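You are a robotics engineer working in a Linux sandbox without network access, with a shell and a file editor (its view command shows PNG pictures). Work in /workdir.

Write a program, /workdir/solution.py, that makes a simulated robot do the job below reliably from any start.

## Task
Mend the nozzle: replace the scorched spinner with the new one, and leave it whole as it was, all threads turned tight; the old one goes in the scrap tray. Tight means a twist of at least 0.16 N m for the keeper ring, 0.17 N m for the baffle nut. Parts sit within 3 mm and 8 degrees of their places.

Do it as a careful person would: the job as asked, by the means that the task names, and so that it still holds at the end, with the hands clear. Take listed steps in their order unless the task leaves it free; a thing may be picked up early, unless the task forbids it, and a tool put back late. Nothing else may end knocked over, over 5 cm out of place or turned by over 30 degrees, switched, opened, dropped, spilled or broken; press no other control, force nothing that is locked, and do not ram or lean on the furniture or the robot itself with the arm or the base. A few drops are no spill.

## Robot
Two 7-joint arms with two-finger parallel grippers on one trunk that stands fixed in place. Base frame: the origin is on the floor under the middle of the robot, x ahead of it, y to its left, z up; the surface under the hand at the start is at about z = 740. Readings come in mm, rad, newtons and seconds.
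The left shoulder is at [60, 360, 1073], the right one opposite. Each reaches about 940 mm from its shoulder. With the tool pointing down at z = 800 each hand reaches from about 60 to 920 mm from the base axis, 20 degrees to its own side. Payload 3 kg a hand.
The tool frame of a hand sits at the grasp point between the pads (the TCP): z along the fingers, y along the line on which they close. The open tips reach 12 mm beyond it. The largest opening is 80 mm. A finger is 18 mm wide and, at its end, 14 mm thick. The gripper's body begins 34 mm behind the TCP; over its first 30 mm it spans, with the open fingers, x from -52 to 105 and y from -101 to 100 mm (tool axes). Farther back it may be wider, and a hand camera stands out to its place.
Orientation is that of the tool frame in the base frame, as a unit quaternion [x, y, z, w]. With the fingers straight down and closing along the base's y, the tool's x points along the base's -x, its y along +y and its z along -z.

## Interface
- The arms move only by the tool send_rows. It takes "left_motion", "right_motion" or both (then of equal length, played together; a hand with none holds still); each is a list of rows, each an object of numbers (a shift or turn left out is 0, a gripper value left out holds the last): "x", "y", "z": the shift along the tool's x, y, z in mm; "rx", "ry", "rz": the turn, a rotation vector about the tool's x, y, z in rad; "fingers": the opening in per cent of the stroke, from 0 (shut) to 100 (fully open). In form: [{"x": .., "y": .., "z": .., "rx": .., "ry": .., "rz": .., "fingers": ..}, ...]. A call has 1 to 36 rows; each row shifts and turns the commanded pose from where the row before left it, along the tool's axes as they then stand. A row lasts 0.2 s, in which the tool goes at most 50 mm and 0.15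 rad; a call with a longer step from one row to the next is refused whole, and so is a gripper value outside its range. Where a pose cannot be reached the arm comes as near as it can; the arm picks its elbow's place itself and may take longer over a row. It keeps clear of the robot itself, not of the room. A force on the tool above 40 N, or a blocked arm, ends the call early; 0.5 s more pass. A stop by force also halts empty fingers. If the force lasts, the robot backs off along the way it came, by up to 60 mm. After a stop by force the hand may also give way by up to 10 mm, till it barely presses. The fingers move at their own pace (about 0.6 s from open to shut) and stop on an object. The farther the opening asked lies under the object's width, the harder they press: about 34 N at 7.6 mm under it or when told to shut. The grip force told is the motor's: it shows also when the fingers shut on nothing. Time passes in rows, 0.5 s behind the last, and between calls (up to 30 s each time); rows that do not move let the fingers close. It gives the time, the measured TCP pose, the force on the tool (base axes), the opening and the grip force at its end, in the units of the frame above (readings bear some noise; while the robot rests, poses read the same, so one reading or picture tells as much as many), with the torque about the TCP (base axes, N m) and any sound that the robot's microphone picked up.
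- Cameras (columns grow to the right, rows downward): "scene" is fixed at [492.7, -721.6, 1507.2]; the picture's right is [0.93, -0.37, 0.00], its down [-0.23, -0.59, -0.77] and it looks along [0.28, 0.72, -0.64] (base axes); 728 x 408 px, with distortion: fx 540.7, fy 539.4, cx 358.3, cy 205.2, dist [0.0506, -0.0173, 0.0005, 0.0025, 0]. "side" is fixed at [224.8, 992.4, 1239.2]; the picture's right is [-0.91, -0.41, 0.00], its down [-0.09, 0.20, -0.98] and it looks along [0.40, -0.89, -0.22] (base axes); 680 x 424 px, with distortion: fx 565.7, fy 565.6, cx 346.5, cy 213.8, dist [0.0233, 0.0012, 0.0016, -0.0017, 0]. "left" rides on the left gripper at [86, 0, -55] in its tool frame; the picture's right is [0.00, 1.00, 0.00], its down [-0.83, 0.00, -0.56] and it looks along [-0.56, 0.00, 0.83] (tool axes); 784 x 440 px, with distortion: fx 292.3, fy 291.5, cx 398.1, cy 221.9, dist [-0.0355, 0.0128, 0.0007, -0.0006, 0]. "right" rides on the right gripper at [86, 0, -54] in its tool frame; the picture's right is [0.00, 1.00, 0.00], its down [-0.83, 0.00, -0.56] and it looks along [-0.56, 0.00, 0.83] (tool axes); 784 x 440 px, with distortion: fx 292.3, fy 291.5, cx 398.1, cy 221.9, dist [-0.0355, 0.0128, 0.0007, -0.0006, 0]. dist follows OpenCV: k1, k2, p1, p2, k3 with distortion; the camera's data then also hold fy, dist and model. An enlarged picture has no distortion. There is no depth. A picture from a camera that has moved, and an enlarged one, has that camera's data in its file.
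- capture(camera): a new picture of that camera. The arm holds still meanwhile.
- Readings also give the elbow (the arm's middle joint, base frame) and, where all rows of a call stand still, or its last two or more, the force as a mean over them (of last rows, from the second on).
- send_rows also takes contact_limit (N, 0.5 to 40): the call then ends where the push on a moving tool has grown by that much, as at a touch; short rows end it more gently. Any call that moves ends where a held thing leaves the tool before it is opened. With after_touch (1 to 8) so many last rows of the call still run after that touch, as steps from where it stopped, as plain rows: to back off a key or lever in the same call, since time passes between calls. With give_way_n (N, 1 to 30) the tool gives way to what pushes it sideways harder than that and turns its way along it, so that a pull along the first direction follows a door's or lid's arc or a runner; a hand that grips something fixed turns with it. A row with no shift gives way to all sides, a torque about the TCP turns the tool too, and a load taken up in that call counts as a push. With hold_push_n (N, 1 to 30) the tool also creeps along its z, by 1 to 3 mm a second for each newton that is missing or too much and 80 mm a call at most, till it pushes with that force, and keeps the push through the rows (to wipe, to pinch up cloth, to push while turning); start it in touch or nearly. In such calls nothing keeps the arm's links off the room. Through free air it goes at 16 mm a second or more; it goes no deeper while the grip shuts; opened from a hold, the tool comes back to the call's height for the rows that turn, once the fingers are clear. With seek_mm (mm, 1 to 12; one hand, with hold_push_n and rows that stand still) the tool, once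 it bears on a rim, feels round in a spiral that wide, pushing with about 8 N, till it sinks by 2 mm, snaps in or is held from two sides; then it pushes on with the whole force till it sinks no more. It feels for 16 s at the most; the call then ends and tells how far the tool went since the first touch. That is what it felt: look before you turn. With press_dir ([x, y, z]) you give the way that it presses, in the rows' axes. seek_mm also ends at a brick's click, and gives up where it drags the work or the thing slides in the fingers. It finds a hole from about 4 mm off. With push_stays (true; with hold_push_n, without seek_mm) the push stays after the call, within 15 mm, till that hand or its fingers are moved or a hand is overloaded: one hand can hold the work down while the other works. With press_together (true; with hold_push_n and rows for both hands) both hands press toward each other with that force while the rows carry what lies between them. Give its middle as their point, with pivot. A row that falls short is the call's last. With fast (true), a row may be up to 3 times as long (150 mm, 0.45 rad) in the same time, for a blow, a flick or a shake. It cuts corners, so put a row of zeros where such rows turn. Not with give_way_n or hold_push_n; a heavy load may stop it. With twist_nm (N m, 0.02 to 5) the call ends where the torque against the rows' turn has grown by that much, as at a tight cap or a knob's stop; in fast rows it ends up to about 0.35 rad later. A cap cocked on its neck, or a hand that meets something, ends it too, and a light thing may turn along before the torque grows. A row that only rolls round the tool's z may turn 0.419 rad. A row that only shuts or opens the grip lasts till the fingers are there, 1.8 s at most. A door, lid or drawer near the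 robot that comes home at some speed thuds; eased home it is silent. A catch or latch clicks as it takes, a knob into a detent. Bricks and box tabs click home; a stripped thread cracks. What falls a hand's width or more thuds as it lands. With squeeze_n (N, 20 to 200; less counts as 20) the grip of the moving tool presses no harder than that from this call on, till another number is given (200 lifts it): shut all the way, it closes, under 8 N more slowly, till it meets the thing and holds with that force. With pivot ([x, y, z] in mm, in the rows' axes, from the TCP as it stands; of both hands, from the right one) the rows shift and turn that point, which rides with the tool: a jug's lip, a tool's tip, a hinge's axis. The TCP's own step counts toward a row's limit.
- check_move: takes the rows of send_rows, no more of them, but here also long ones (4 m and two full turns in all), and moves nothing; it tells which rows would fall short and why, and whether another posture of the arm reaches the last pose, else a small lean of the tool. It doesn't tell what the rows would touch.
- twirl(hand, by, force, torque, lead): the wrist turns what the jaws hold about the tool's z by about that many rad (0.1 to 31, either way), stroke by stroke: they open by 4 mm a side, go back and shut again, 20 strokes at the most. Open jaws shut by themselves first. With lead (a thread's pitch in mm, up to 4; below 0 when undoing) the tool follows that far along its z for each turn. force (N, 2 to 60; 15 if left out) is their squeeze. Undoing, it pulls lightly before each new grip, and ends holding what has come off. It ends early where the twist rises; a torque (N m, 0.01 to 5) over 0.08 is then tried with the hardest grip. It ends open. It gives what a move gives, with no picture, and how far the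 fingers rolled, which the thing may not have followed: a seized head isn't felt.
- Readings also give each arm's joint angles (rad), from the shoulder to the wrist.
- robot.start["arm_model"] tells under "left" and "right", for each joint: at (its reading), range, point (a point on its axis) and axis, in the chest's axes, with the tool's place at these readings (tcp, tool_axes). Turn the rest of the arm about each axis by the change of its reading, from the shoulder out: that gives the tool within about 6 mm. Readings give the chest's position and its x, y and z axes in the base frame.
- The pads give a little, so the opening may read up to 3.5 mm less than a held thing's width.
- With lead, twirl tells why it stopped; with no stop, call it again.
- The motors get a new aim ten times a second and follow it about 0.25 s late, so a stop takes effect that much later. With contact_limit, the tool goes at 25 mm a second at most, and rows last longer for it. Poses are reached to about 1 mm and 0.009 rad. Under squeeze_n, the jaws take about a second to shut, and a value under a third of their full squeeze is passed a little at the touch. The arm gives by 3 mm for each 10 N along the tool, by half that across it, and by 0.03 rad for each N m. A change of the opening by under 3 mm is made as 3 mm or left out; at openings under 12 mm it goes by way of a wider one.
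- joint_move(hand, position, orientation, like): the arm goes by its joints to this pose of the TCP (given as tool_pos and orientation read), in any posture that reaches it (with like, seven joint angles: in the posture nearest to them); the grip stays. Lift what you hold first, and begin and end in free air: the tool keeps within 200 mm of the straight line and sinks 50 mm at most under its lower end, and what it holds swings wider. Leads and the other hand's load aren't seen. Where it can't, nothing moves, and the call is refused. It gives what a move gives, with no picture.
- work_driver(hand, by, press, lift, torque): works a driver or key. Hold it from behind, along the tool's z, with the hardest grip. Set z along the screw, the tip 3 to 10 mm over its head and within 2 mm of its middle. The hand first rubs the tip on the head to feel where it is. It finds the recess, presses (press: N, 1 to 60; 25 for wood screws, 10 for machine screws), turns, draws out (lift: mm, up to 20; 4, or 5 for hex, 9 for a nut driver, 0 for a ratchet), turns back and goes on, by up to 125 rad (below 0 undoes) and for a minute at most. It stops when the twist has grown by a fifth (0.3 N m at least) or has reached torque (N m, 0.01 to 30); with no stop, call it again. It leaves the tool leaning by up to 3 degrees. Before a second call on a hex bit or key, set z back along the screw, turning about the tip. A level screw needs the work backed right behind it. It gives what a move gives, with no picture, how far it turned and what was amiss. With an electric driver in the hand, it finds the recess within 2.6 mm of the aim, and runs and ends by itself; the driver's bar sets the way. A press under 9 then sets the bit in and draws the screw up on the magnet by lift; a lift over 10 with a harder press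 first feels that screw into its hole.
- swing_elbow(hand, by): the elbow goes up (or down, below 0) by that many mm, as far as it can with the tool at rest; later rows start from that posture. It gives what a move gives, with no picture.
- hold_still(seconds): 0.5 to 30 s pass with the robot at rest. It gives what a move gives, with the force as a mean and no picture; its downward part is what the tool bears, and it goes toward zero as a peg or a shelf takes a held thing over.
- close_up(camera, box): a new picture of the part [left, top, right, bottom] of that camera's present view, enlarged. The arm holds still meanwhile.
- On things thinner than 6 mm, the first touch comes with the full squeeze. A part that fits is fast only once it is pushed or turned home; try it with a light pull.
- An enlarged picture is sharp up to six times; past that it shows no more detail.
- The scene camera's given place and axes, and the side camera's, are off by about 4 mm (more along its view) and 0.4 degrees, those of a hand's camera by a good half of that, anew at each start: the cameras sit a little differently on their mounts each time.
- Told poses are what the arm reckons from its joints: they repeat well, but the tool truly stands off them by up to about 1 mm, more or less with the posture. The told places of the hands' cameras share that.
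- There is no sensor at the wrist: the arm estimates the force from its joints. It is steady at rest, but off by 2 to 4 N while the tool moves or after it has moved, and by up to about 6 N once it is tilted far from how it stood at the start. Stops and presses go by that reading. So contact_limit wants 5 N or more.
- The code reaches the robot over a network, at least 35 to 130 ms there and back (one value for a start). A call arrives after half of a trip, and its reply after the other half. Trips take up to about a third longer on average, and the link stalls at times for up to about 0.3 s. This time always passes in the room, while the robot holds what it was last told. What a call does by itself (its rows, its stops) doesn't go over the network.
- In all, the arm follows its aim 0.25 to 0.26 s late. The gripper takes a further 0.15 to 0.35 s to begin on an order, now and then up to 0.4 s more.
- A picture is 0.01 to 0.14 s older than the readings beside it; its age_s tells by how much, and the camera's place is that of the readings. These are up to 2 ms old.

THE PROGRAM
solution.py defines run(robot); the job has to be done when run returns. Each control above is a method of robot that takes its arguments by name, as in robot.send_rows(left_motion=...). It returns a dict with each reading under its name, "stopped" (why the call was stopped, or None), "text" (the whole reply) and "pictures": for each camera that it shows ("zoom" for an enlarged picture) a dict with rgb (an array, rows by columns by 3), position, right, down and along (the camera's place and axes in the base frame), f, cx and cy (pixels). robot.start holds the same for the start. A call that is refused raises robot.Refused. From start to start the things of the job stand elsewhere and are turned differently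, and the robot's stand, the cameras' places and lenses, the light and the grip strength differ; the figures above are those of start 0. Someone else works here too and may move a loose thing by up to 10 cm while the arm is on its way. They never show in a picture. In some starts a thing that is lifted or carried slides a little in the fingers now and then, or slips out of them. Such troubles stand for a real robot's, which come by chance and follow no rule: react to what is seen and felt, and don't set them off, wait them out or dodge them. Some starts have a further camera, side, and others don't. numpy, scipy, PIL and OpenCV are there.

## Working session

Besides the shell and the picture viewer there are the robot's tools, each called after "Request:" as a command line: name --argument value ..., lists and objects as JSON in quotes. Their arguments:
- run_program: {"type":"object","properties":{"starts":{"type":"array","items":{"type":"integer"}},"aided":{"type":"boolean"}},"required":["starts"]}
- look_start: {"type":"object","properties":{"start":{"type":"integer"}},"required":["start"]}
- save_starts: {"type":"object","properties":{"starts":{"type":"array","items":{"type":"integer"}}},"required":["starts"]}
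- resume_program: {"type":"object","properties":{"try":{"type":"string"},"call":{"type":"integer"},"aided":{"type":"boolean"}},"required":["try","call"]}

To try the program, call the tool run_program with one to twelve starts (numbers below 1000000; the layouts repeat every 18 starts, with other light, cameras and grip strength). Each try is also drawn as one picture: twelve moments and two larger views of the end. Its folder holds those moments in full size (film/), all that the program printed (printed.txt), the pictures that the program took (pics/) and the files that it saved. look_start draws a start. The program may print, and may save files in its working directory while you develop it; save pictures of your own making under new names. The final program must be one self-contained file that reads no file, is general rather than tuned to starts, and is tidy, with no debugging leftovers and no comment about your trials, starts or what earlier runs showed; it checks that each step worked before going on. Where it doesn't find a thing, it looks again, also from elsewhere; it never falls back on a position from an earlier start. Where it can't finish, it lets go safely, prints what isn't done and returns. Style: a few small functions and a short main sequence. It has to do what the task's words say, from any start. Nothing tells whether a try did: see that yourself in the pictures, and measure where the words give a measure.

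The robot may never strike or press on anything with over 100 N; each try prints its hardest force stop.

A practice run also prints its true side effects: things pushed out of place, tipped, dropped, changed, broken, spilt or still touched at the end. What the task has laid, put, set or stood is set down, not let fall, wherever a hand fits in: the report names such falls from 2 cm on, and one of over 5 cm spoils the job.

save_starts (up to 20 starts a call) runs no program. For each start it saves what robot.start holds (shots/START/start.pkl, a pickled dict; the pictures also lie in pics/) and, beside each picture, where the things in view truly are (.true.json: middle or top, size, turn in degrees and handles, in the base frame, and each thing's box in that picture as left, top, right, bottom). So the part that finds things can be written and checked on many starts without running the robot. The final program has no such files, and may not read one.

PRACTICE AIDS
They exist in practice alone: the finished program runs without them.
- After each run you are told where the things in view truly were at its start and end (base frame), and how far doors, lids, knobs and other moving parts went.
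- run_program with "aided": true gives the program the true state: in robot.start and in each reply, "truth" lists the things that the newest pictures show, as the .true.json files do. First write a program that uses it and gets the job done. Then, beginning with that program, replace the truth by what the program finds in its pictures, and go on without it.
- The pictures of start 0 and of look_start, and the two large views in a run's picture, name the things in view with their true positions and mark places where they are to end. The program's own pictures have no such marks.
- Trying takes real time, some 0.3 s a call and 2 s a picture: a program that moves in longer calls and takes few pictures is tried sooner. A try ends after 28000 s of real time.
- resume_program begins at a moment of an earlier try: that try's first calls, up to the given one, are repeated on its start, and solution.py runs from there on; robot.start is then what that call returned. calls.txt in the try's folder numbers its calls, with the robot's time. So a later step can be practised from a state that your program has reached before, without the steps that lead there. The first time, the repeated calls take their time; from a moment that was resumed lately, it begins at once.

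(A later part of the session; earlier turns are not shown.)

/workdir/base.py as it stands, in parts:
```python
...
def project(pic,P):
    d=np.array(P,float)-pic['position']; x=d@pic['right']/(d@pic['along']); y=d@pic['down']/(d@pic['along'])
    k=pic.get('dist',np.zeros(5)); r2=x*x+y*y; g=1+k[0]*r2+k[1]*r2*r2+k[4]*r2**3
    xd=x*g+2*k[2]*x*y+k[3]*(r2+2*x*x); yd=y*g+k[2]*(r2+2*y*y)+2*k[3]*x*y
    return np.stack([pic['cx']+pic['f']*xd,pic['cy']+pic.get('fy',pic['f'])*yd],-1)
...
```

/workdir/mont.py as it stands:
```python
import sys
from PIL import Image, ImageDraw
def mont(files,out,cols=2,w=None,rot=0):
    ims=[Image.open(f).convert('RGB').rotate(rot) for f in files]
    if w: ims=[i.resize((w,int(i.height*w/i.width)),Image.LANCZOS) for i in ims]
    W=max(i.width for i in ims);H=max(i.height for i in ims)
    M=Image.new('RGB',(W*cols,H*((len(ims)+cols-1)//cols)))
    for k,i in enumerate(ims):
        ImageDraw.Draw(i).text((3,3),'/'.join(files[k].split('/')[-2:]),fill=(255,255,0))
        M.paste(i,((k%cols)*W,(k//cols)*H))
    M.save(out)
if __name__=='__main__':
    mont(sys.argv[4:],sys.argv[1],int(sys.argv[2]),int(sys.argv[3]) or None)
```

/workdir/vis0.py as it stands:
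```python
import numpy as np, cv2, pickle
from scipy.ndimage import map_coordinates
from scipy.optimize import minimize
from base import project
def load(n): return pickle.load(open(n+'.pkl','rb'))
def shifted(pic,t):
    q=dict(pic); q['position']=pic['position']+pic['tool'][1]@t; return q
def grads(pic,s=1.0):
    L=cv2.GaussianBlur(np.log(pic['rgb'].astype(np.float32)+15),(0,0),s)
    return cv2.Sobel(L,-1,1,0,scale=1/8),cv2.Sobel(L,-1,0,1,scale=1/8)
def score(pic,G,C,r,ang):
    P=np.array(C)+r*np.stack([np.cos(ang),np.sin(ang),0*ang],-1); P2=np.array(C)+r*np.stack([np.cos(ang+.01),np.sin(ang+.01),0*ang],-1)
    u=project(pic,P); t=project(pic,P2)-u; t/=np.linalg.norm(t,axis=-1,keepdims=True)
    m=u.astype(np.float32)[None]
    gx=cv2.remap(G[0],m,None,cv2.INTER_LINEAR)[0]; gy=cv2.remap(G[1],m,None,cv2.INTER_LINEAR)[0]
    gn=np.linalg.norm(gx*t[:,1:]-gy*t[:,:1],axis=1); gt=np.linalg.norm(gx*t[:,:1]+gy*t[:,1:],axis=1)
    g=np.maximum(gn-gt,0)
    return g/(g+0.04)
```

```bash
cd /workdir && cut -c1-200 runs/015_start0/printed.txt | head -75; python3 mont.py pics/a.png 3 660 runs/015_start0/w{0,1,2,3,4,5,6,9,10}z.png
```

```text
start | t 731.0 p [ 600.8 -330.1  821.5] yaw -0.002 tilt [ 0.002 -0.004] F [-0.1, 1.4, 0.5] T [-0.11, 0.15, 0.06] gap 76.6 0.1 
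go [ 601. -331. 1000.] | t 732.7 p [ 599.7 -331.9  999.8] yaw 0.000 tilt [-0.002  0.   ] F [1.0, 0.7, 2.2] T [-0.24, 0.25, -0.04] gap 76.6 0.1 
go [ 760. -190. 1000.] | t 735.3 p [ 759.7 -190.8 1000.7] yaw -0.002 tilt [0.002 0.008] F [-0.1, -1.6, 1.3] T [0.15, 0.1, 0.17] gap 39.6 0.0 
go [ 761.5 -188.5  945. ] | t 737.1 p [ 761.6 -189.1  944.6] yaw -0.002 tilt [0.    0.002] F [1.7, 1.0, -0.4] T [-0.1, 0.33, 0.25] gap 39.6 0.1 
go [ 761.5 -188.5  926. ] | t 738.1 p [ 762.3 -187.9  926.3] yaw -0.002 tilt [0. 0.] F [0.9, 0.7, 2.1] T [0.01, 0.34, 0.26] gap 39.6 0.1 
grip 0 | t 739.1 p [ 761.9 -189.8  926.3] yaw -0.004 tilt [0. 0.] F [-1.4, -2.4, 0.4] T [-0.21, 0.11, 0.15] gap 24.1 33.4 
held | t 740.3 p [ 761.9 -189.8  926.3] yaw -0.004 tilt [0. 0.] F [-2.6, -3.5, 1.3] T [-0.05, 0.15, 0.08] gap 24.1 34.2 
grip 40 | t 741.5 p [ 761.6 -187.6  926.1] yaw -0.004 tilt [0.    0.002] F [0.1, 0.4, 1.9] T [-0.02, 0.1, 0.11] gap 40.1 0.1 
go [ 761.5 -188.5  945. ] | t 742.3 p [ 761.7 -188.6  944.7] yaw -0.004 tilt [0.    0.002] F [0.3, 0.4, 1.4] T [-0.01, 0.09, 0.2] gap 40.1 0.0 
go [ 761.5 -188.5  945. ] | t 745.3 p [ 761.1 -188.5  945.5] yaw 1.579 tilt [ 0.003 -0.006] F [2.3, -0.1, 1.2] T [-0.01, 0.33, 0.17] gap 40.1 0.1 
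go [ 761.5 -188.5  926. ] | t 746.3 p [ 761.9 -188.2  926.3] yaw 1.576 tilt [-0.001  0.004] F [-0.1, -0.6, 2.9] T [0.03, 0.21, 0.15] gap 40.1 0.1 
grip 0 | t 747.5 p [ 760.1 -188.8  925.3] yaw 1.576 tilt [-0.004  0.001] F [-6.2, -1.4, 4.1] T [-0.02, 0.27, 0.18] gap 24.1 34.2 
held | t 748.7 p [ 760.1 -188.8  925.3] yaw 1.576 tilt [-0.004  0.001] F [-3.9, -0.9, 3.1] T [-0.07, 0.53, 0.21] gap 24.1 33.8 
grip 40 | t 750.6 p [ 760.1 -188.8  925.4] yaw 1.576 tilt [-0.004  0.001] F [1.2, 0.3, 2.3] T [-0.06, 0.28, 0.16] gap 40.1 0.2 
go [ 761.5 -188.5  945. ] | t 751.4 p [ 761.3 -188.2  944.1] yaw 1.576 tilt [ 0.004 -0.001] F [1.1, -1.7, 0.3] T [0.09, 0.2, 0.09] gap 40.1 0.0 
go [ 758.5 -191.5  945. ] | t 754.4 p [ 758.9 -192.   944.8] yaw 3.140 tilt [0.    0.002] F [0.3, 0.5, 1.8] T [-0.08, 0.23, 0.14] gap 40.1 0.0 
go [ 758.5 -191.5  926. ] | t 755.4 p [ 758.3 -191.   925.9] yaw 3.138 tilt [ 0. -0.] F [1.4, -0.7, 2.9] T [0.04, 0.21, 0.22] gap 40.1 0.1 
grip 0 | t 756.6 p [ 757.8 -189.9  925.8] yaw 3.138 tilt [0.    0.002] F [-1.9, 3.0, 1.1] T [0.09, 0.03, 0.27] gap 24.1 34.2 
held | t 757.8 p [ 757.8 -189.9  925.8] yaw 3.138 tilt [-0.002  0.004] F [-2.1, 3.5, 1.0] T [-0.12, 0.06, 0.32] gap 24.1 34.3 
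grip 40 | t 759.9 p [ 757.8 -189.9  925.9] yaw 3.138 tilt [-0.002  0.004] F [-1.1, 0.1, 0.8] T [0.06, -0.02, 0.28] gap 40.1 0.1 
go [ 758.5 -191.5  945. ] | t 760.8 p [ 758.5 -192.1  944.3] yaw 3.138 tilt [-0.002  0.004] F [0.3, 0.1, 0.4] T [-0.03, 0.1, 0.16] gap 40.1 0.1 
go [ 758.5 -191.5  945. ] | t 768.2 p [ 757.8 -191.6  945.4] yaw -1.574 tilt [-0.003  0.   ] F [1.2, 1.3, -0.8] T [-0.09, 0.28, 0.13] gap 40.1 0.0 
go [ 758.5 -191.5  926. ] | t 769.2 p [ 758.8 -192.   925.4] yaw -1.568 tilt [-0.003 -0.   ] F [0.3, 0.1, 3.4] T [0.01, 0.3, 0.3] gap 40.1 0.1 
grip 0 | t 770.4 p [ 760.  -191.9  926. ] yaw -1.568 tilt [-0.003 -0.   ] F [3.0, 0.6, 0.9] T [-0.01, 0.27, 0.0] gap 24.1 34.5 
held | t 771.6 p [ 760.  -191.9  926. ] yaw -1.568 tilt [-0.003 -0.   ] F [3.2, 0.8, 0.8] T [-0.02, 0.31, 0.02] gap 24.1 34.1 
grip 40 | t 773.2 p [ 760.1 -191.9  926. ] yaw -1.568 tilt [-0.003 -0.   ] F [0.4, -0.2, 0.9] T [-0.02, 0.23, 0.01] gap 40.1 0.0 
go [ 758.5 -191.5  945. ] | t 774.0 p [ 758.3 -191.2  944. ] yaw -1.568 tilt [ 0.004 -0.004] F [0.2, 0.8, 1.8] T [-0.16, 0.12, 0.21] gap 40.1 0.1 
go [ 760. -191.  945.] | t 777.0 p [ 760.1 -190.7  944.8] yaw 0.002 tilt [-0.002 -0.006] F [-0.2, 0.3, 1.1] T [0.03, 0.1, 0.28] gap 40.1 0.0 
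go [ 760. -191.  926.] | t 778.0 p [ 760.2 -191.2  926.3] yaw -0.002 tilt [0.004 0.004] F [1.0, -1.1, 0.8] T [0.06, 0.21, 0.2] gap 40.1 0.0 
grip 0 | t 779.5 p [ 760.1 -189.9  926.3] yaw -0.002 tilt [0.004 0.004] F [1.3, 2.4, 1.6] T [-0.06, 0.15, 0.22] gap 24.1 33.9 
held | t 780.7 p [ 760.1 -189.9  926.3] yaw -0.002 tilt [ 0.004 -0.   ] F [1.5, 2.6, 1.6] T [0.05, 0.23, 0.22] gap 24.1 34.4 
grip 40 | t 781.7 p [ 759.9 -191.8  926.2] yaw -0.002 tilt [ 0.004 -0.   ] F [2.0, 1.0, 1.2] T [-0.13, 0.37, 0.16] gap 40.1 0.0 
go [ 760. -191.  945.] | t 782.7 p [ 759.5 -191.4  945.3] yaw -0.002 tilt [ 0.004 -0.   ] F [0.8, 0.7, 1.3] T [0.03, 0.4, 0.01] gap 40.1 0.1 
go [ 760. -190.  945.] | t 785.7 p [ 760.3 -190.4  945.4] yaw 1.574 tilt [-0.001 -0.001] F [1.0, 0.0, 0.3] T [-0.05, 0.31, 0.06] gap 40.1 0.0 
go [ 760. -190.  926.] | t 786.7 p [ 760.1 -190.   926.6] yaw 1.571 tilt [-0.001 -0.001] F [2.0, 0.4, 3.0] T [0.0, 0.43, 0.31] gap 40.1 0.0 
grip 0 | t 787.9 p [ 760.1 -189.9  926.3] yaw 1.571 tilt [-0.001 -0.001] F [0.0, 0.1, 3.8] T [-0.03, 0.51, 0.3] gap 24.1 33.7 
held | t 789.1 p [ 760.1 -189.9  926.3] yaw 1.571 tilt [-0.001 -0.001] F [1.5, 1.3, 2.6] T [0.02, 0.3, 0.3] gap 24.1 33.7 
grip 40 | t 790.3 p [ 760.1 -189.9  926.2] yaw 1.571 tilt [-0.001 -0.001] F [2.1, 1.0, 2.6] T [-0.03, 0.47, 0.31] gap 40.1 0.1 
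go [ 760. -190.  945.] | t 791.1 p [ 759.7 -190.3  944.2] yaw 1.571 tilt [-0.001 -0.001] F [1.1, 2.0, 0.2] T [-0.14, 0.25, 0.19] gap 40.1 0.0 
go [ 760. -190. 1000.] | t 794.1 p [ 760.1 -189.1  999.8] yaw 0.002 tilt [0.004 0.004] F [-1.4, 1.1, 0.8] T [-0.09, -0.02, -0.09] gap 40.1 0.1 
go [ 601. -331. 1000.] | t 796.7 p [ 602.2 -331.  1000.4] yaw -0.002 tilt [-0.002  0.   ] F [-0.4, 0.6, 3.2] T [-0.17, 0.1, 0.08] gap 25.1 0.0 
go [ 601.  -305.5  830. ] | t 799.1 p [ 599.8 -306.3  831. ] yaw -0.002 tilt [-0.002  0.   ] F [1.7, 1.1, 1.0] T [0.16, 0.35, 0.28] gap 25.1 0.1 
go [ 601.  -305.5  815. ] | t 799.9 p [ 600.7 -305.2  815.1] yaw -0.004 tilt [-0.004  0.   ] F [2.2, 1.6, 2.7] T [-0.12, 0.28, 0.23] gap 25.1 0.0 
w0 [('rubber bu', 601, -331, 767, -20, 0)]
go [ 601.  -305.5  794. ] | t 802.1 p [ 600.3 -305.6  793.9] yaw -0.002 tilt [-0.004  0.   ] F [2.4, -0.5, 2.6] T [-0.01, 0.3, 0.16] gap 25.1 0.1 
grip 0 | t 803.3 p [ 600.3 -305.4  794.1] yaw -0.002 tilt [-0.002  0.002] F [1.3, 0.4, 2.9] T [0.0, 0.18, 0.15] gap 9.2 33.8 
w1 [('rubber bu', 601, -330, 768, -20, 1)]
go [ 601.  -305.5  820. ] | t 806.1 p [ 600.  -305.7  820. ] yaw -0.002 tilt [-0.004  0.   ] F [1.0, 1.6, -0.3] T [-0.17, 0.33, -0.06] gap 9.2 34.0 
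w2 [('rubber bu', 600, -331, 794, -20, 2)]
go [ 601.  -305.5 1010. ] | t 809.1 p [ 600.1 -305.6 1009.5] yaw -0.002 tilt [ 0.004 -0.   ] F [2.1, 1.7, -0.7] T [-0.06, 0.38, 0.06] gap 9.2 33.9 
go [ 760.  -164.5 1010. ] | t 810.9 p [ 760.  -163.5 1009.9] yaw -0.002 tilt [ 0.004 -0.   ] F [-0.2, 0.7, 1.6] T [-0.07, 0.1, 0.06] gap 9.2 34.5 
go [ 760.  -164.5  990. ] | t 811.7 p [ 760.3 -164.2  990.5] yaw -0.002 tilt [ 0.004 -0.   ] F [-1.1, 1.1, 0.5] T [-0.15, 0.05, 0.18] gap 9.1 34.1 
w3 [('rubber bu', 761, -190, 964, -20, 2)]
go [ 760.  -164.5  975. ] | t 814.2 p [ 759.1 -163.8  974.8] yaw -0.002 tilt [ 0.004 -0.   ] F [0.3, 0.5, 3.7] T [-0.13, 0.17, 0.21] gap 9.1 34.8 
go [ 760.  -164.5  965. ] | t 815.6 p [ 759.8 -163.6  964.7] yaw -0.002 tilt [ 0.004 -0.   ] F [1.6, 2.1, 3.6] T [-0.28, 0.42, 0.32] gap 9.1 33.9 
go [ 760.  -164.5  955. ] | t 817.0 p [ 759.5 -164.   954.7] yaw -0.002 tilt [ 0.004 -0.   ] F [2.9, 0.2, 2.0] T [0.1, 0.39, 0.19] gap 9.1 34.0 
go [ 760.  -164.5  948. ] | t 818.2 p [ 759.6 -163.9  948.2] yaw -0.002 tilt [ 0.002 -0.   ] F [0.3, 2.4, 3.6] T [-0.17, 0.27, 0.33] gap 9.1 33.8 
go [ 760.  -164.5  942. ] | t 819.3 p [ 759.7 -164.1  941.8] yaw -0.002 tilt [ 0.002 -0.   ] F [1.1, 1.9, 1.4] T [-0.13, 0.19, 0.34] gap 9.1 34.2 
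w4 [('baffle di', 761, -190, 909, -13, 0), ('keeper ri', 760, -190, 897, -11, 0), ('baffle nu', 760, -190, 919, 63, 0), ('rubber bu', 760, -189, 916, -20, 2)]
grip 20 | t 821.1 p [ 759.8 -164.1  941.7] yaw -0.002 tilt [-0.006  0.004] F [1.3, 0.4, 1.4] T [-0.03, 0.27, 0.27] gap 20.1 0.1 
w5 [('baffle di', 761, -190, 909, -13, 0), ('keeper ri', 760, -190, 897, -11, 0), ('baffle nu', 760, -190, 919, 63, 0)]
go [ 760.  -164.5  980. ] | t 822.4 p [ 759.8 -164.2  979.8] yaw -0.002 tilt [-0.006  0.004] F [0.5, 1.3, -0.7] T [-0.1, 0.19, 0.22] gap 20.1 0.0 
go [ 760. -190.  980.] | t 823.8 p [ 759.9 -190.4  980.2] yaw -0.002 tilt [0.002 0.002] F [2.2, -0.8, 1.1] T [0.05, 0.45, 0.17] gap 80.0 0.0 
w6 [('spinner', 760, -189, 888, -42, 0), ('baffle di', 761, -190, 909, -13, 0), ('keeper ri', 760, -190, 897, -11, 0), ('baffle nu', 760, -190, 919, 63, 0), ('rubber bu', 760, -190, 884, -11, 0)]
[ 760. -190.  884.]
go [ 760. -190.  911.] | t 828.0 p [ 760.1 -190.4  911.4] yaw -0.002 tilt [ 0.002 -0.   ] F [1.2, 0.6, 2.1] T [-0.04, 0.19, 0.18] gap 80.0 0.1 
grip 56 | t 829.1 p [ 760.  -190.4  911.4] yaw -0.002 tilt [ 0.002 -0.   ] F [1.4, 0.5, 2.0] T [-0.09, 0.23, 0.22] gap 57.8 5.9 
w7 [('spinner', 760, -190, 888, -41, 0), ('baffle di', 761, -190, 909, -13, 0), ('keeper ri', 760, -190, 897, -11, 0), ('baffle nu', 760, -190, 919, 63, 0), ('rubber bu', 760, -190, 884, -11, 0)]
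grip 0 | t 831.3 p [ 760.  -190.4  911.5] yaw -0.002 tilt [ 0.002 -0.   ] F [1.4, 0.5, 1.9] T [-0.1, 0.23, 0.23] gap 57.2 32.5 
w8 [('spinner', 760, -190, 888, -41, 0), ('baffle di', 761, -190, 909, -13, 0), ('keeper ri', 760, -190, 897, -11, 0), ('baffle nu', 760, -190, 919, 63, 0), ('rubber bu', 760, -190, 884, -11, 0)]
go [ 760. -190.  900.] | t 834.9 p [ 759.7 -189.8  910.1] yaw -0.002 tilt [ 0.004 -0.002] F [-5.7, -2.2, 18.2] T [-0.1, 0.61, 0.23] gap 57.2 32.0 
   >> heard: snap
w9 [('spinner', 760, -190, 888, -41, 0), ('baffle di', 761, -190, 909, -13, 0), ('keeper ri', 760, -190, 897, -11, 0), ('baffle nu', 760, -190, 919, 63, 0), ('rubber bu', 760, -190, 883, -11, 0)]
grip 80 | t 837.2 p [ 760.8 -190.4  910.1] yaw -0.002 tilt [ 0.004 -0.002] F [2.2, -0.4, 2.1] T [0.04, 0.41, 0.29] gap 80.0 0.0 
go [ 760. -190.  960.] | t 838.2 p [ 760.4 -189.8  960.2] yaw -0.002 tilt [ 0.004 -0.002] F [0.8, -0.1, 1.7] T [0.09, 0.2, 0.12] gap 80.0 0.1 
```

View /workdir/pics/a.png

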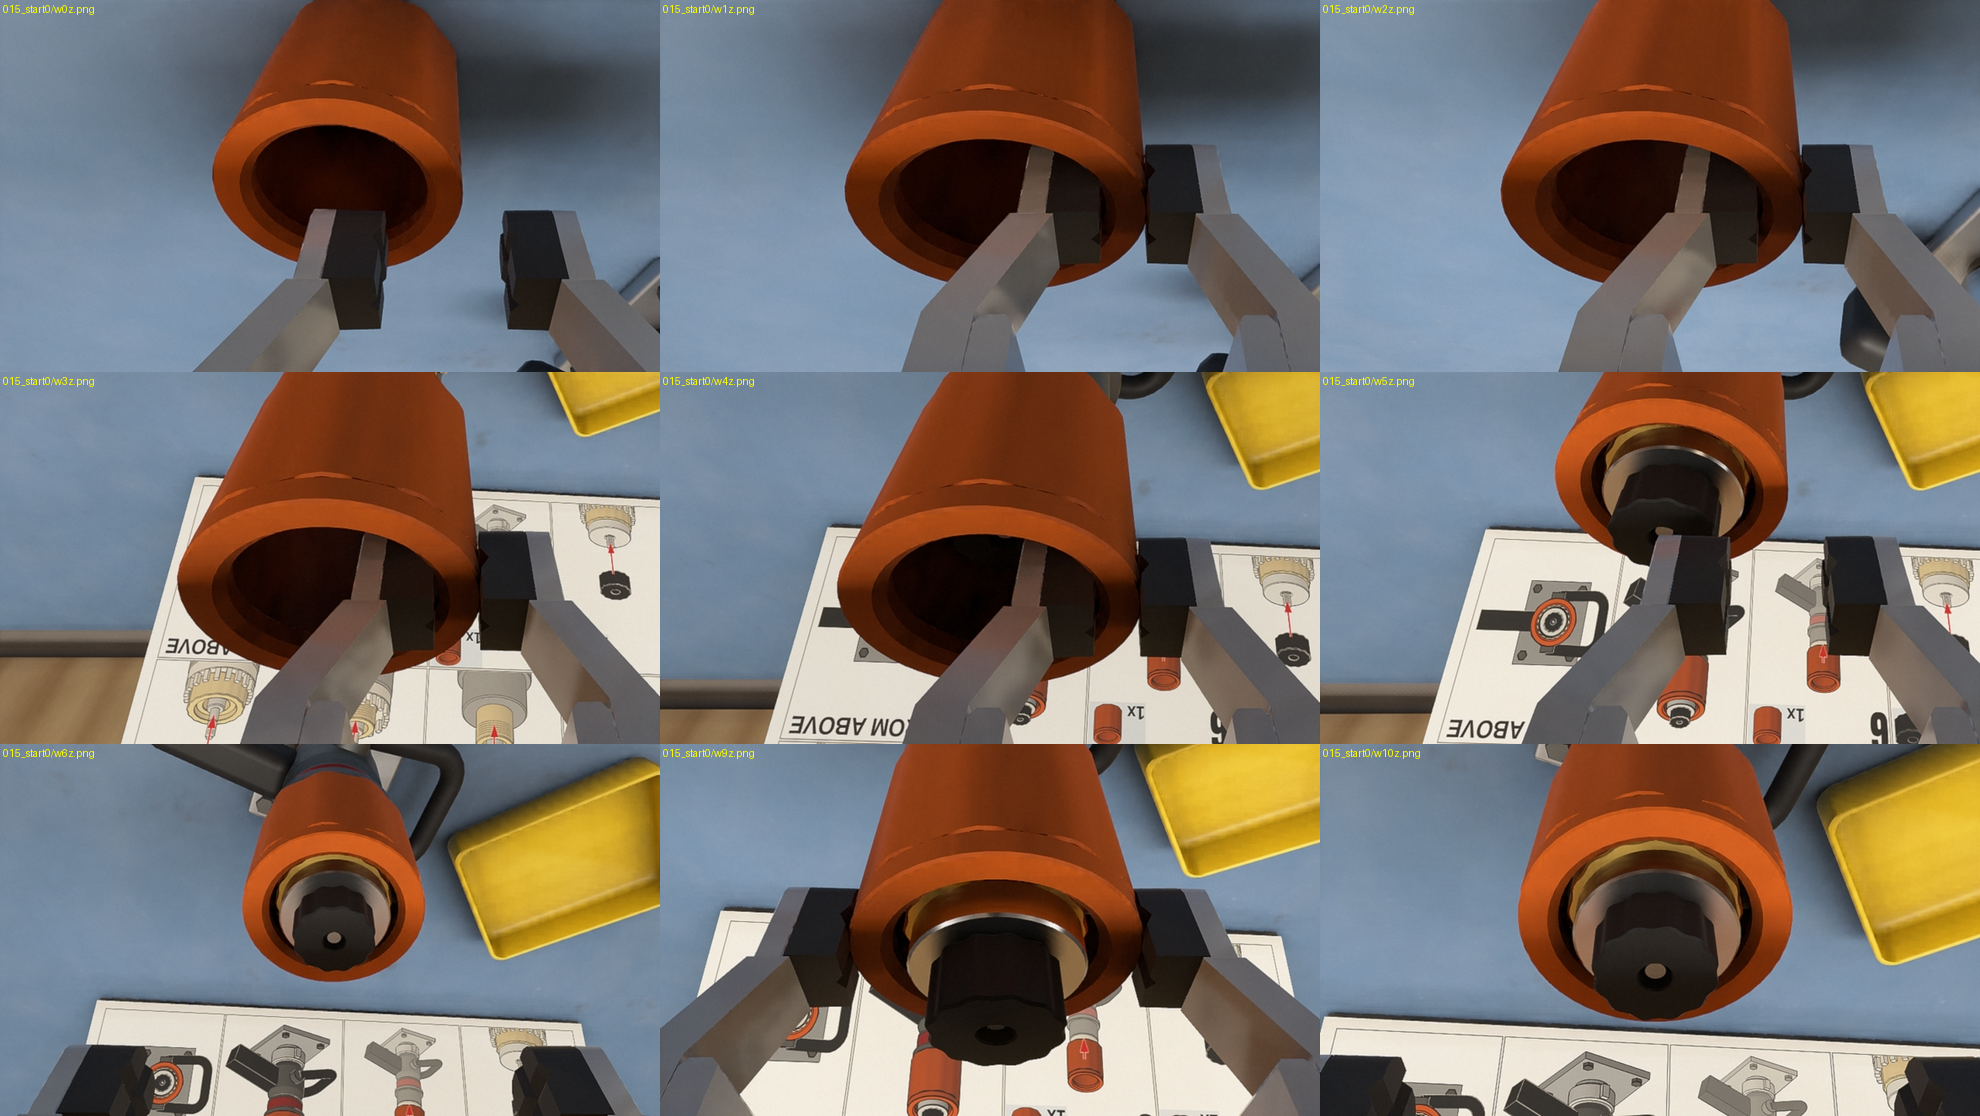

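```bash
cd /workdir && cat > t5.py <<'EOF'
from vis0 import *
import sys
N=np.array([760,-190,740.]); a=np.radians(-110); u=np.array([np.cos(a),np.sin(a),0]); v=np.array([-u[1],u[0],0]); Z=np.array([0,0,1.])
tiles=[]
S=pickle.load(open('shots/0/start.pkl','rb'))
pics=[load('runs/014_start0/over%d'%i+z) for i,z in [(0,'z'),(3,'z'),(5,'z')]]+[load('runs/014_start0/bump0'),load('runs/014_start0/disc0')]+[S['pictures']['side'],S['pictures']['scene']]
# rectify on the vertical plane through the axis and the handle
for p in pics:
    s,h=np.meshgrid(np.arange(-120,150,0.5),np.arange(200,-10,-0.5))
    m=project(p,N+s[...,None]*u+h[...,None]*Z).astype(np.float32)
    im=cv2.remap(p['rgb'],m,None,cv2.INTER_LINEAR)
    im=(255*(im/255.)**0.6).astype(np.uint8)
    for k in range(-120,150,20): cv2.line(im,((k+120)*2,0),((k+120)*2,420),(255,0,0) if k==0 else (0,255,0),1) if k%40==0 else 0
    for k in range(0,200,40): cv2.line(im,(0,(200-k)*2),(540,(200-k)*2),(0,255,0),1)
    tiles.append(im)
p=load('runs/014_start0/over4z')
s,h=np.meshgrid(np.arange(-120,150,0.5),np.arange(105,-105,-0.5))
im=cv2.remap(p['rgb'],project(p,N+s[...,None]*u+h[...,None]*v+60*Z).astype(np.float32),None,cv2.INTER_LINEAR); im=(255*(im/255.)**0.6).astype(np.uint8)
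for k in range(-120,150,40): cv2.line(im,((k+120)*2,0),((k+120)*2,420),(0,255,0),1)
for k in range(-80,100,40): cv2.line(im,(0,(105-k)*2),(540,(105-k)*2),(0,255,0),1)
tiles.append(im)
cv2.imwrite('pics/a.png',np.vstack([np.hstack(tiles[:4]),np.hstack(tiles[4:8])])[...,::-1])
EOF
python3 t5.py
```

```text
(no output)
```

View /workdir/pics/a.png

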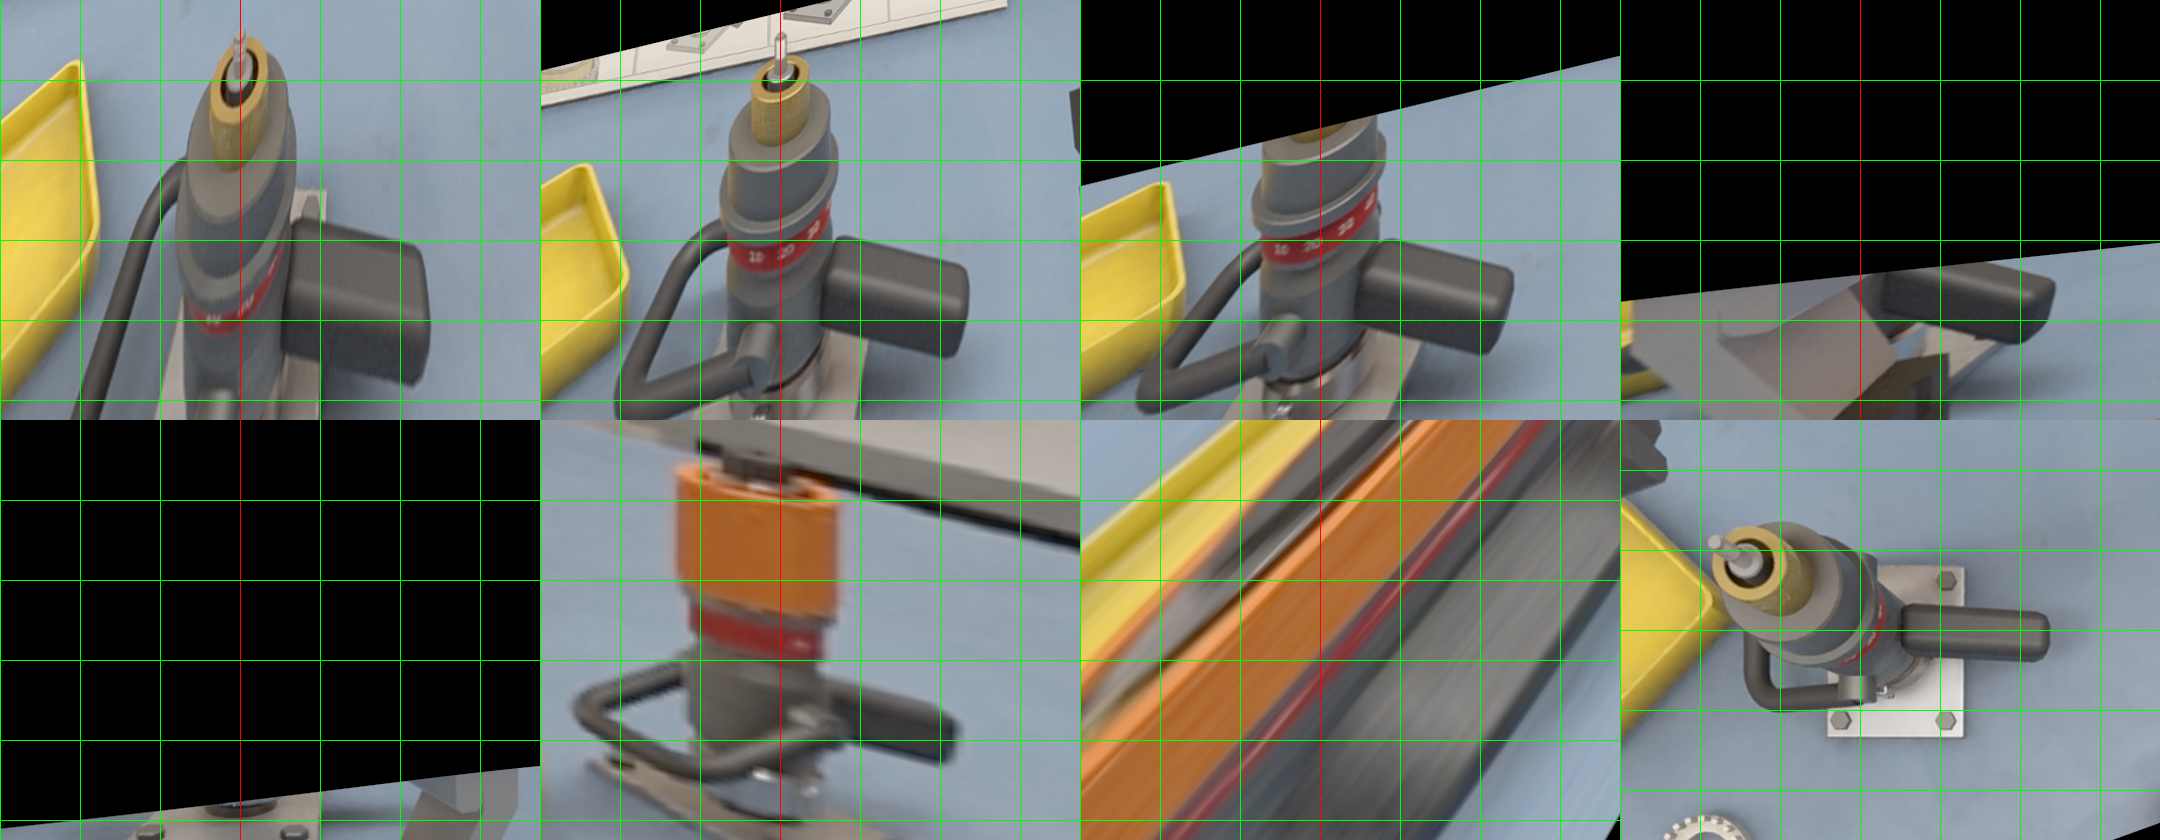

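```bash
cd /workdir && cat e8.py; head -c 1500 runs/012_start0/printed.txt; head -c 1500 runs/013_start0/printed.txt; df -h . | tail -1; ls runs/015_start0/pics | head; python3 -c "
import pickle
p=pickle.load(open('runs/015_start0/w10z.pkl','rb')); print({k:(v.shape if k=='rgb' else v) for k,v in p.items()})
p=pickle.load(open('runs/015_start0/w10.pkl','rb')); print({k:(v.shape if k=='rgb' else v) for k,v in p.items()})
import numpy as np
for i in range(18):
    s=pickle.load(open(f'shots/{i}/start.pkl','rb')); print(i,s['left_tool_pos'],s['right_tool_pos'],s['right_orientation'],s['chest position'],s['pictures']['right']['rgb'].shape,s['pictures']['right']['f'])
print(s.keys()); print(s['arm_model']['right'])
"
```

```text
def run(robot):
    a=Arm(robot,'right'); a.show('start')
    Z=np.array([0,0,1.]); N=np.array([760,-190,0.])
    def ty(name):
        r=robot.capture(camera='right'); T=r['truth']; T=T['things'] if isinstance(T,dict) else T
        return [(t['yaw'],t['centre'][2]) for t in T if t['name']==name]
    def probe(name,n,step):
        for i in range(n):
            a.rows([{'rz':step},{},{}]); L=a.last
            print('  rz %.3f yaw %.3f Tz %.2f'%((i+1)*step,a.yaw(a.pose()[1]),L['right_wrist_torque'][2]),ty(name) if i%3==2 else '', L.get('heard',''),L['stopped'] or '')
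    name='keeper ring'
    a.go(N+935*Z,2.5); a.go(N+909*Z); a.grip(0,squeeze_n=200); print(ty(name))
    probe(name,9,0.012)
    a.grip(55)
    for tq in (0.35,0.5,0.7,1.0):
        a.twirl(by=3,lead=1.5,force=30,torque=tq); print(ty(name))
start | t 519.7 p [ 760.1 -189.2  908.6] yaw 0.813 tilt [ 0.006 -0.004] F [-0.5, 1.0, 2.2] T [-0.07, 0.04, 0.16] gap 57.3 0.1 STOP
go [ 760. -190.  935.] | t 522.9 p [ 760.1 -190.8  934.6] yaw 2.503 tilt [ 0.004 -0.001] F [0.6, 0.0, -0.5] T [0.02, 0.27, 0.16] gap 57.3 0.1 
go [ 760. -190.  909.] | t 523.7 p [ 759.1 -190.   909.3] yaw 2.499 tilt [0.003 0.001] F [1.1, -0.2, 2.7] T [0.14, 0.28, 0.23] gap 57.3 0.0 
grip 0 | t 525.4 p [ 759.3 -189.6  908.8] yaw 2.499 tilt [0.003 0.001] F [2.6, 0.2, 1.1] T [0.29, 0.31, 0.17] gap 37.6 33.6 
[(-11.0, 897.0)]
  rz 0.012 yaw 2.497 Tz 0.40   
  rz 0.024 yaw 2.486 Tz 0.48   
  rz 0.036 yaw 2.477 Tz 0.50 [(-13.0, 897.0)]  
  rz 0.048 yaw 2.461 Tz 0.51   
  rz 0.060 yaw 2.450 Tz 0.38   
  rz 0.072 yaw 2.441 Tz 0.42 [(-15.0, 897.0)]  
  rz 0.084 yaw 2.422 Tz 0.41   
  rz 0.096 yaw 2.411 Tz 0.50   
  rz 0.108 yaw 2.403 Tz 0.50 [(-16.0, 897.0)]  
grip 55 | t 537.9 p [ 759.5 -189.7  908.8] yaw 2.394 tilt [-0.001  0.003] F [0.6, 0.2, 1.1] T [-0.01, 0.15, 0.26] gap 55.5 0.1 
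twirl {'by': 3, 'lead': 1.5, 'force': 30, 'torque': 0.35} | t 551.1 p [ 759.4 -189.6  908.9] yaw 2.183 tilt [-0.003  0.004] F [1.4, 2.3, 3.0] T [-0.23, 0.34, 0.33] gap 57.3 0.2 STOP
   >> fingers rolled: 0.035 / strokes: 2 / stopped: the twist at the wrist rose to the torque asked for
[(-20.0, 897.0)]
twirl {'by': 3, 'lead': 1.5, 'force': 30, 'torque': 0.5} | t 565.4 p [ 759.9 -189.7  908.7] yaw 1.768 tilt [-0.002  0.007] F [2.5, -0.5, 2.1] T [-0.07, 0.41, 0.32] gap 57.3 0.2   >> right hand out of reach, approached as far as the arm can: row 12 (row 12: the arm is stretched; short by 7.0 mm and 0.087 rad)
Traceback (most recent call last):
  File "solution.py", line 94, in run
    a.go(N+1080*Z,0,pitch=0.55)
    ~~~~^^^^^^^^^^^^^^^^^^^^^^^
  File "solution.py", line 42, in go
    if not k and np.linalg.norm(s.pose()[0]-p)>5: raise RuntimeError('short')
                                                  ^^^^^^^^^^^^^^^^^^^^^^^^^^^
RuntimeError: short
/dev/vda        252G  2.0G   80G   3% /
187_right.json
187_right.png
188_right.json
188_right.png
232_right.json
232_right.png
233_zoom.json
233_zoom.png
237_right.json
237_right.png
{'position': array([ 675.1, -189.9, 1014.6]), 'right': array([ 9.e-04,  1.e+00, -4.e-04]), 'down': array([ 8.249e-01, -6.000e-04,  5.653e-01]), 'along': array([ 5.653e-01, -8.000e-04, -8.249e-01]), 'f': 754.8, 'cx': 391.7, 'cy': 158.5, 'age_s': 0.123, 'rgb': (443, 784, 3), 'tool': (array([ 760.4, -189.8,  960.2]), array([[-0.99999   ,  0.00200399,  0.00399798],
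       [ 0.00199599,  0.999996  , -0.00200399],
       [-0.00400198, -0.00199599, -0.99999   ]]))}
{'position': array([ 675.1, -190. , 1014.3]), 'right': array([ 9.e-04,  1.e+00, -4.e-04]), 'down': array([ 8.250e-01, -5.000e-04,  5.651e-01]), 'along': array([ 5.651e-01, -8.000e-04, -8.250e-01]), 'f': 292.3, 'cx': 398.1, 'cy': 221.9, 'fy': 291.5, 'dist': array([-0.0355,  0.0128,  0.0007, -0.0006,  0.    ]), 'model': 'radial', 'age_s': 0.127, 'rgb': (440, 784, 3), 'tool': (array([ 760.4, -189.8,  960.2]), array([[-0.99999   ,  0.00200399,  0.00399798],
       [ 0.00199599,  0.999996  , -0.00200399],
       [-0.00400198, -0.00199599, -0.99999   ]]))}
0 [639.3, 163.1, 1208.8] [503.2, -304.2, 1195.2] [0.0, 1.0, 0.0, 0.0] [-0.0, -0.0, 1072.9] (440, 784, 3) 292.3
1 [592.9, 183.1, 1149.8] [483.6, -186.3, 1108.4] [0.0, 1.0, 0.0, -0.001] [0.2, 0.1, 1073.0] (440, 784, 3) 292.3
2 [644.5, 156.0, 1132.6] [474.4, -285.5, 1140.7] [-0.001, 1.0, 0.0, 0.0] [-0.0, -0.0, 1073.0] (440, 784, 3) 292.3
3 [584.1, 147.6, 1174.4] [618.8, -299.8, 1194.7] [0.0, 1.0, 0.0, 0.0] [0.0, 0.1, 1072.8] (440, 784, 3) 292.3
4 [647.4, 187.0, 1139.9] [588.0, -300.5, 1122.3] [0.0, 1.0, 0.0, 0.0] [-0.1, -0.1, 1072.9] (440, 784, 3) 292.3
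5 [656.7, 212.5, 1194.9] [527.4, -248.3, 1189.5] [0.0, 1.0, 0.0, -0.001] [-0.0, -0.1, 1073.0] (440, 784, 3) 292.3
6 [676.0, 171.4, 1181.7] [548.4, -294.8, 1176.0] [0.0, 1.0, 0.0, 0.0] [-0.1, 0.1, 1073.0] (440, 784, 3) 292.3
7 [638.0, 254.0, 1172.3] [447.6, -259.8, 1132.7] [0.0, 1.0, 0.0, 0.0] [0.0, -0.1, 1073.2] (440, 784, 3) 292.3
8 [524.6, 312.4, 1156.0] [558.2, -197.4, 1120.2] [-0.001, 1.0, 0.0, 0.0] [-0.2, 0.0, 1073.2] (440, 784, 3) 292.3
9 [575.3, 112.4, 1109.7] [560.0, -405.4, 1129.1] [-0.001, 1.0, 0.0, 0.0] [0.1, -0.1, 1073.0] (440, 784, 3) 292.3
10 [664.9, 146.5, 1164.6] [540.9, -295.6, 1205.4] [0.0, 1.0, 0.0, 0.0] [-0.2, 0.0, 1073.1] (440, 784, 3) 292.3
11 [532.6, 216.5, 1155.7] [486.3, -248.6, 1126.9] [-0.001, 1.0, -0.001, 0.001] [-0.0, 0.1, 1072.9] (440, 784, 3) 292.3
12 [572.2, 243.0, 1105.7] [591.1, -229.5, 1151.3] [0.0, 1.0, 0.0, 0.0] [0.0, 0.1, 1073.0] (440, 784, 3) 292.3
13 [564.5, 248.8, 1107.4] [544.0, -195.5, 1144.2] [0.0, 1.0, 0.0, 0.0] [-0.2, -0.1, 1072.8] (440, 784, 3) 292.3
14 [544.3, 194.9, 1141.4] [502.6, -218.6, 1158.2] [-0.001, 1.0, 0.0, 0.0] [0.1, -0.1, 1072.9] (440, 784, 3) 292.3
15 [334.3, 35.1, 1167.5] [423.3, -291.7, 1124.7] [-0.001, 1.0, 0.0, 0.0] [-0.0, 0.1, 1072.9] (440, 784, 3) 292.3
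16 [509.7, 130.0, 1127.5] [544.8, -338.7, 1183.0] [0.001, 1.0, 0.0, -0.001] [0.1, 0.0, 1073.1] (440, 784, 3) 292.3
17 [645.3, 268.0, 1125.9] [619.7, -211.9, 1142.5] [0.0, 1.0, 0.0, 0.0] [-0.0, -0.0, 1073.0] (440, 784, 3) 292.3
dict_keys(['stopped', 'text', 'time', 'left_tool_pos', 'left_orientation', 'left_ft_force', 'left_wrist_torque', 'left_finger_gap', 'left_finger_force', 'left_joint angles', 'left_elbow', 'right_tool_pos', 'right_orientation', 'right_ft_force', 'right_wrist_torque', 'right_finger_gap', 'right_finger_force', 'right_joint angles', 'right_elbow', 'chest position', 'chest axes', 'pictures', 'arm_model'])
{'at': [0.17541, 0.05515, 0.085, 1.81549, -0.00506, 1.2713, 0.26145], 'range': [[-2.86234, 2.86234], [-1.72788, 1.72788], [-2.86234, 2.86234], [0.10472, 3.03687], [-2.86234, 2.86234], [-0.57596, 3.12414], [-3.64774, 2.07694]], 'point': [[60.0, -360.0, 0.0], [60.0, -360.0, 0.0], [77.2, -357.0, 315.5], [156.8, -335.7, 311.0], [534.8, -234.9, 276.4], [534.8, -234.9, 276.4], [619.8, -212.2, 169.4]], 'axis': [[0.0, 0.0, 1.0], [-0.1745, 0.9847, 0.0], [0.0543, 0.0096, 0.9985], [-0.2573, 0.9663, 0.0047], [0.9229, 0.2472, -0.2952], [-0.2587, 0.966, -0.0001], [-0.0002, -0.0002, -1.0]], 'slides': [False, False, False, False, False, False, False], 'tcp': [619.8, -212.2, 69.4], 'tool_axes': [[-1.0, -0.0003, 0.0002], [-0.0003, 1.0, -0.0002], [-0.0002, -0.0002, -1.0]]}
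```

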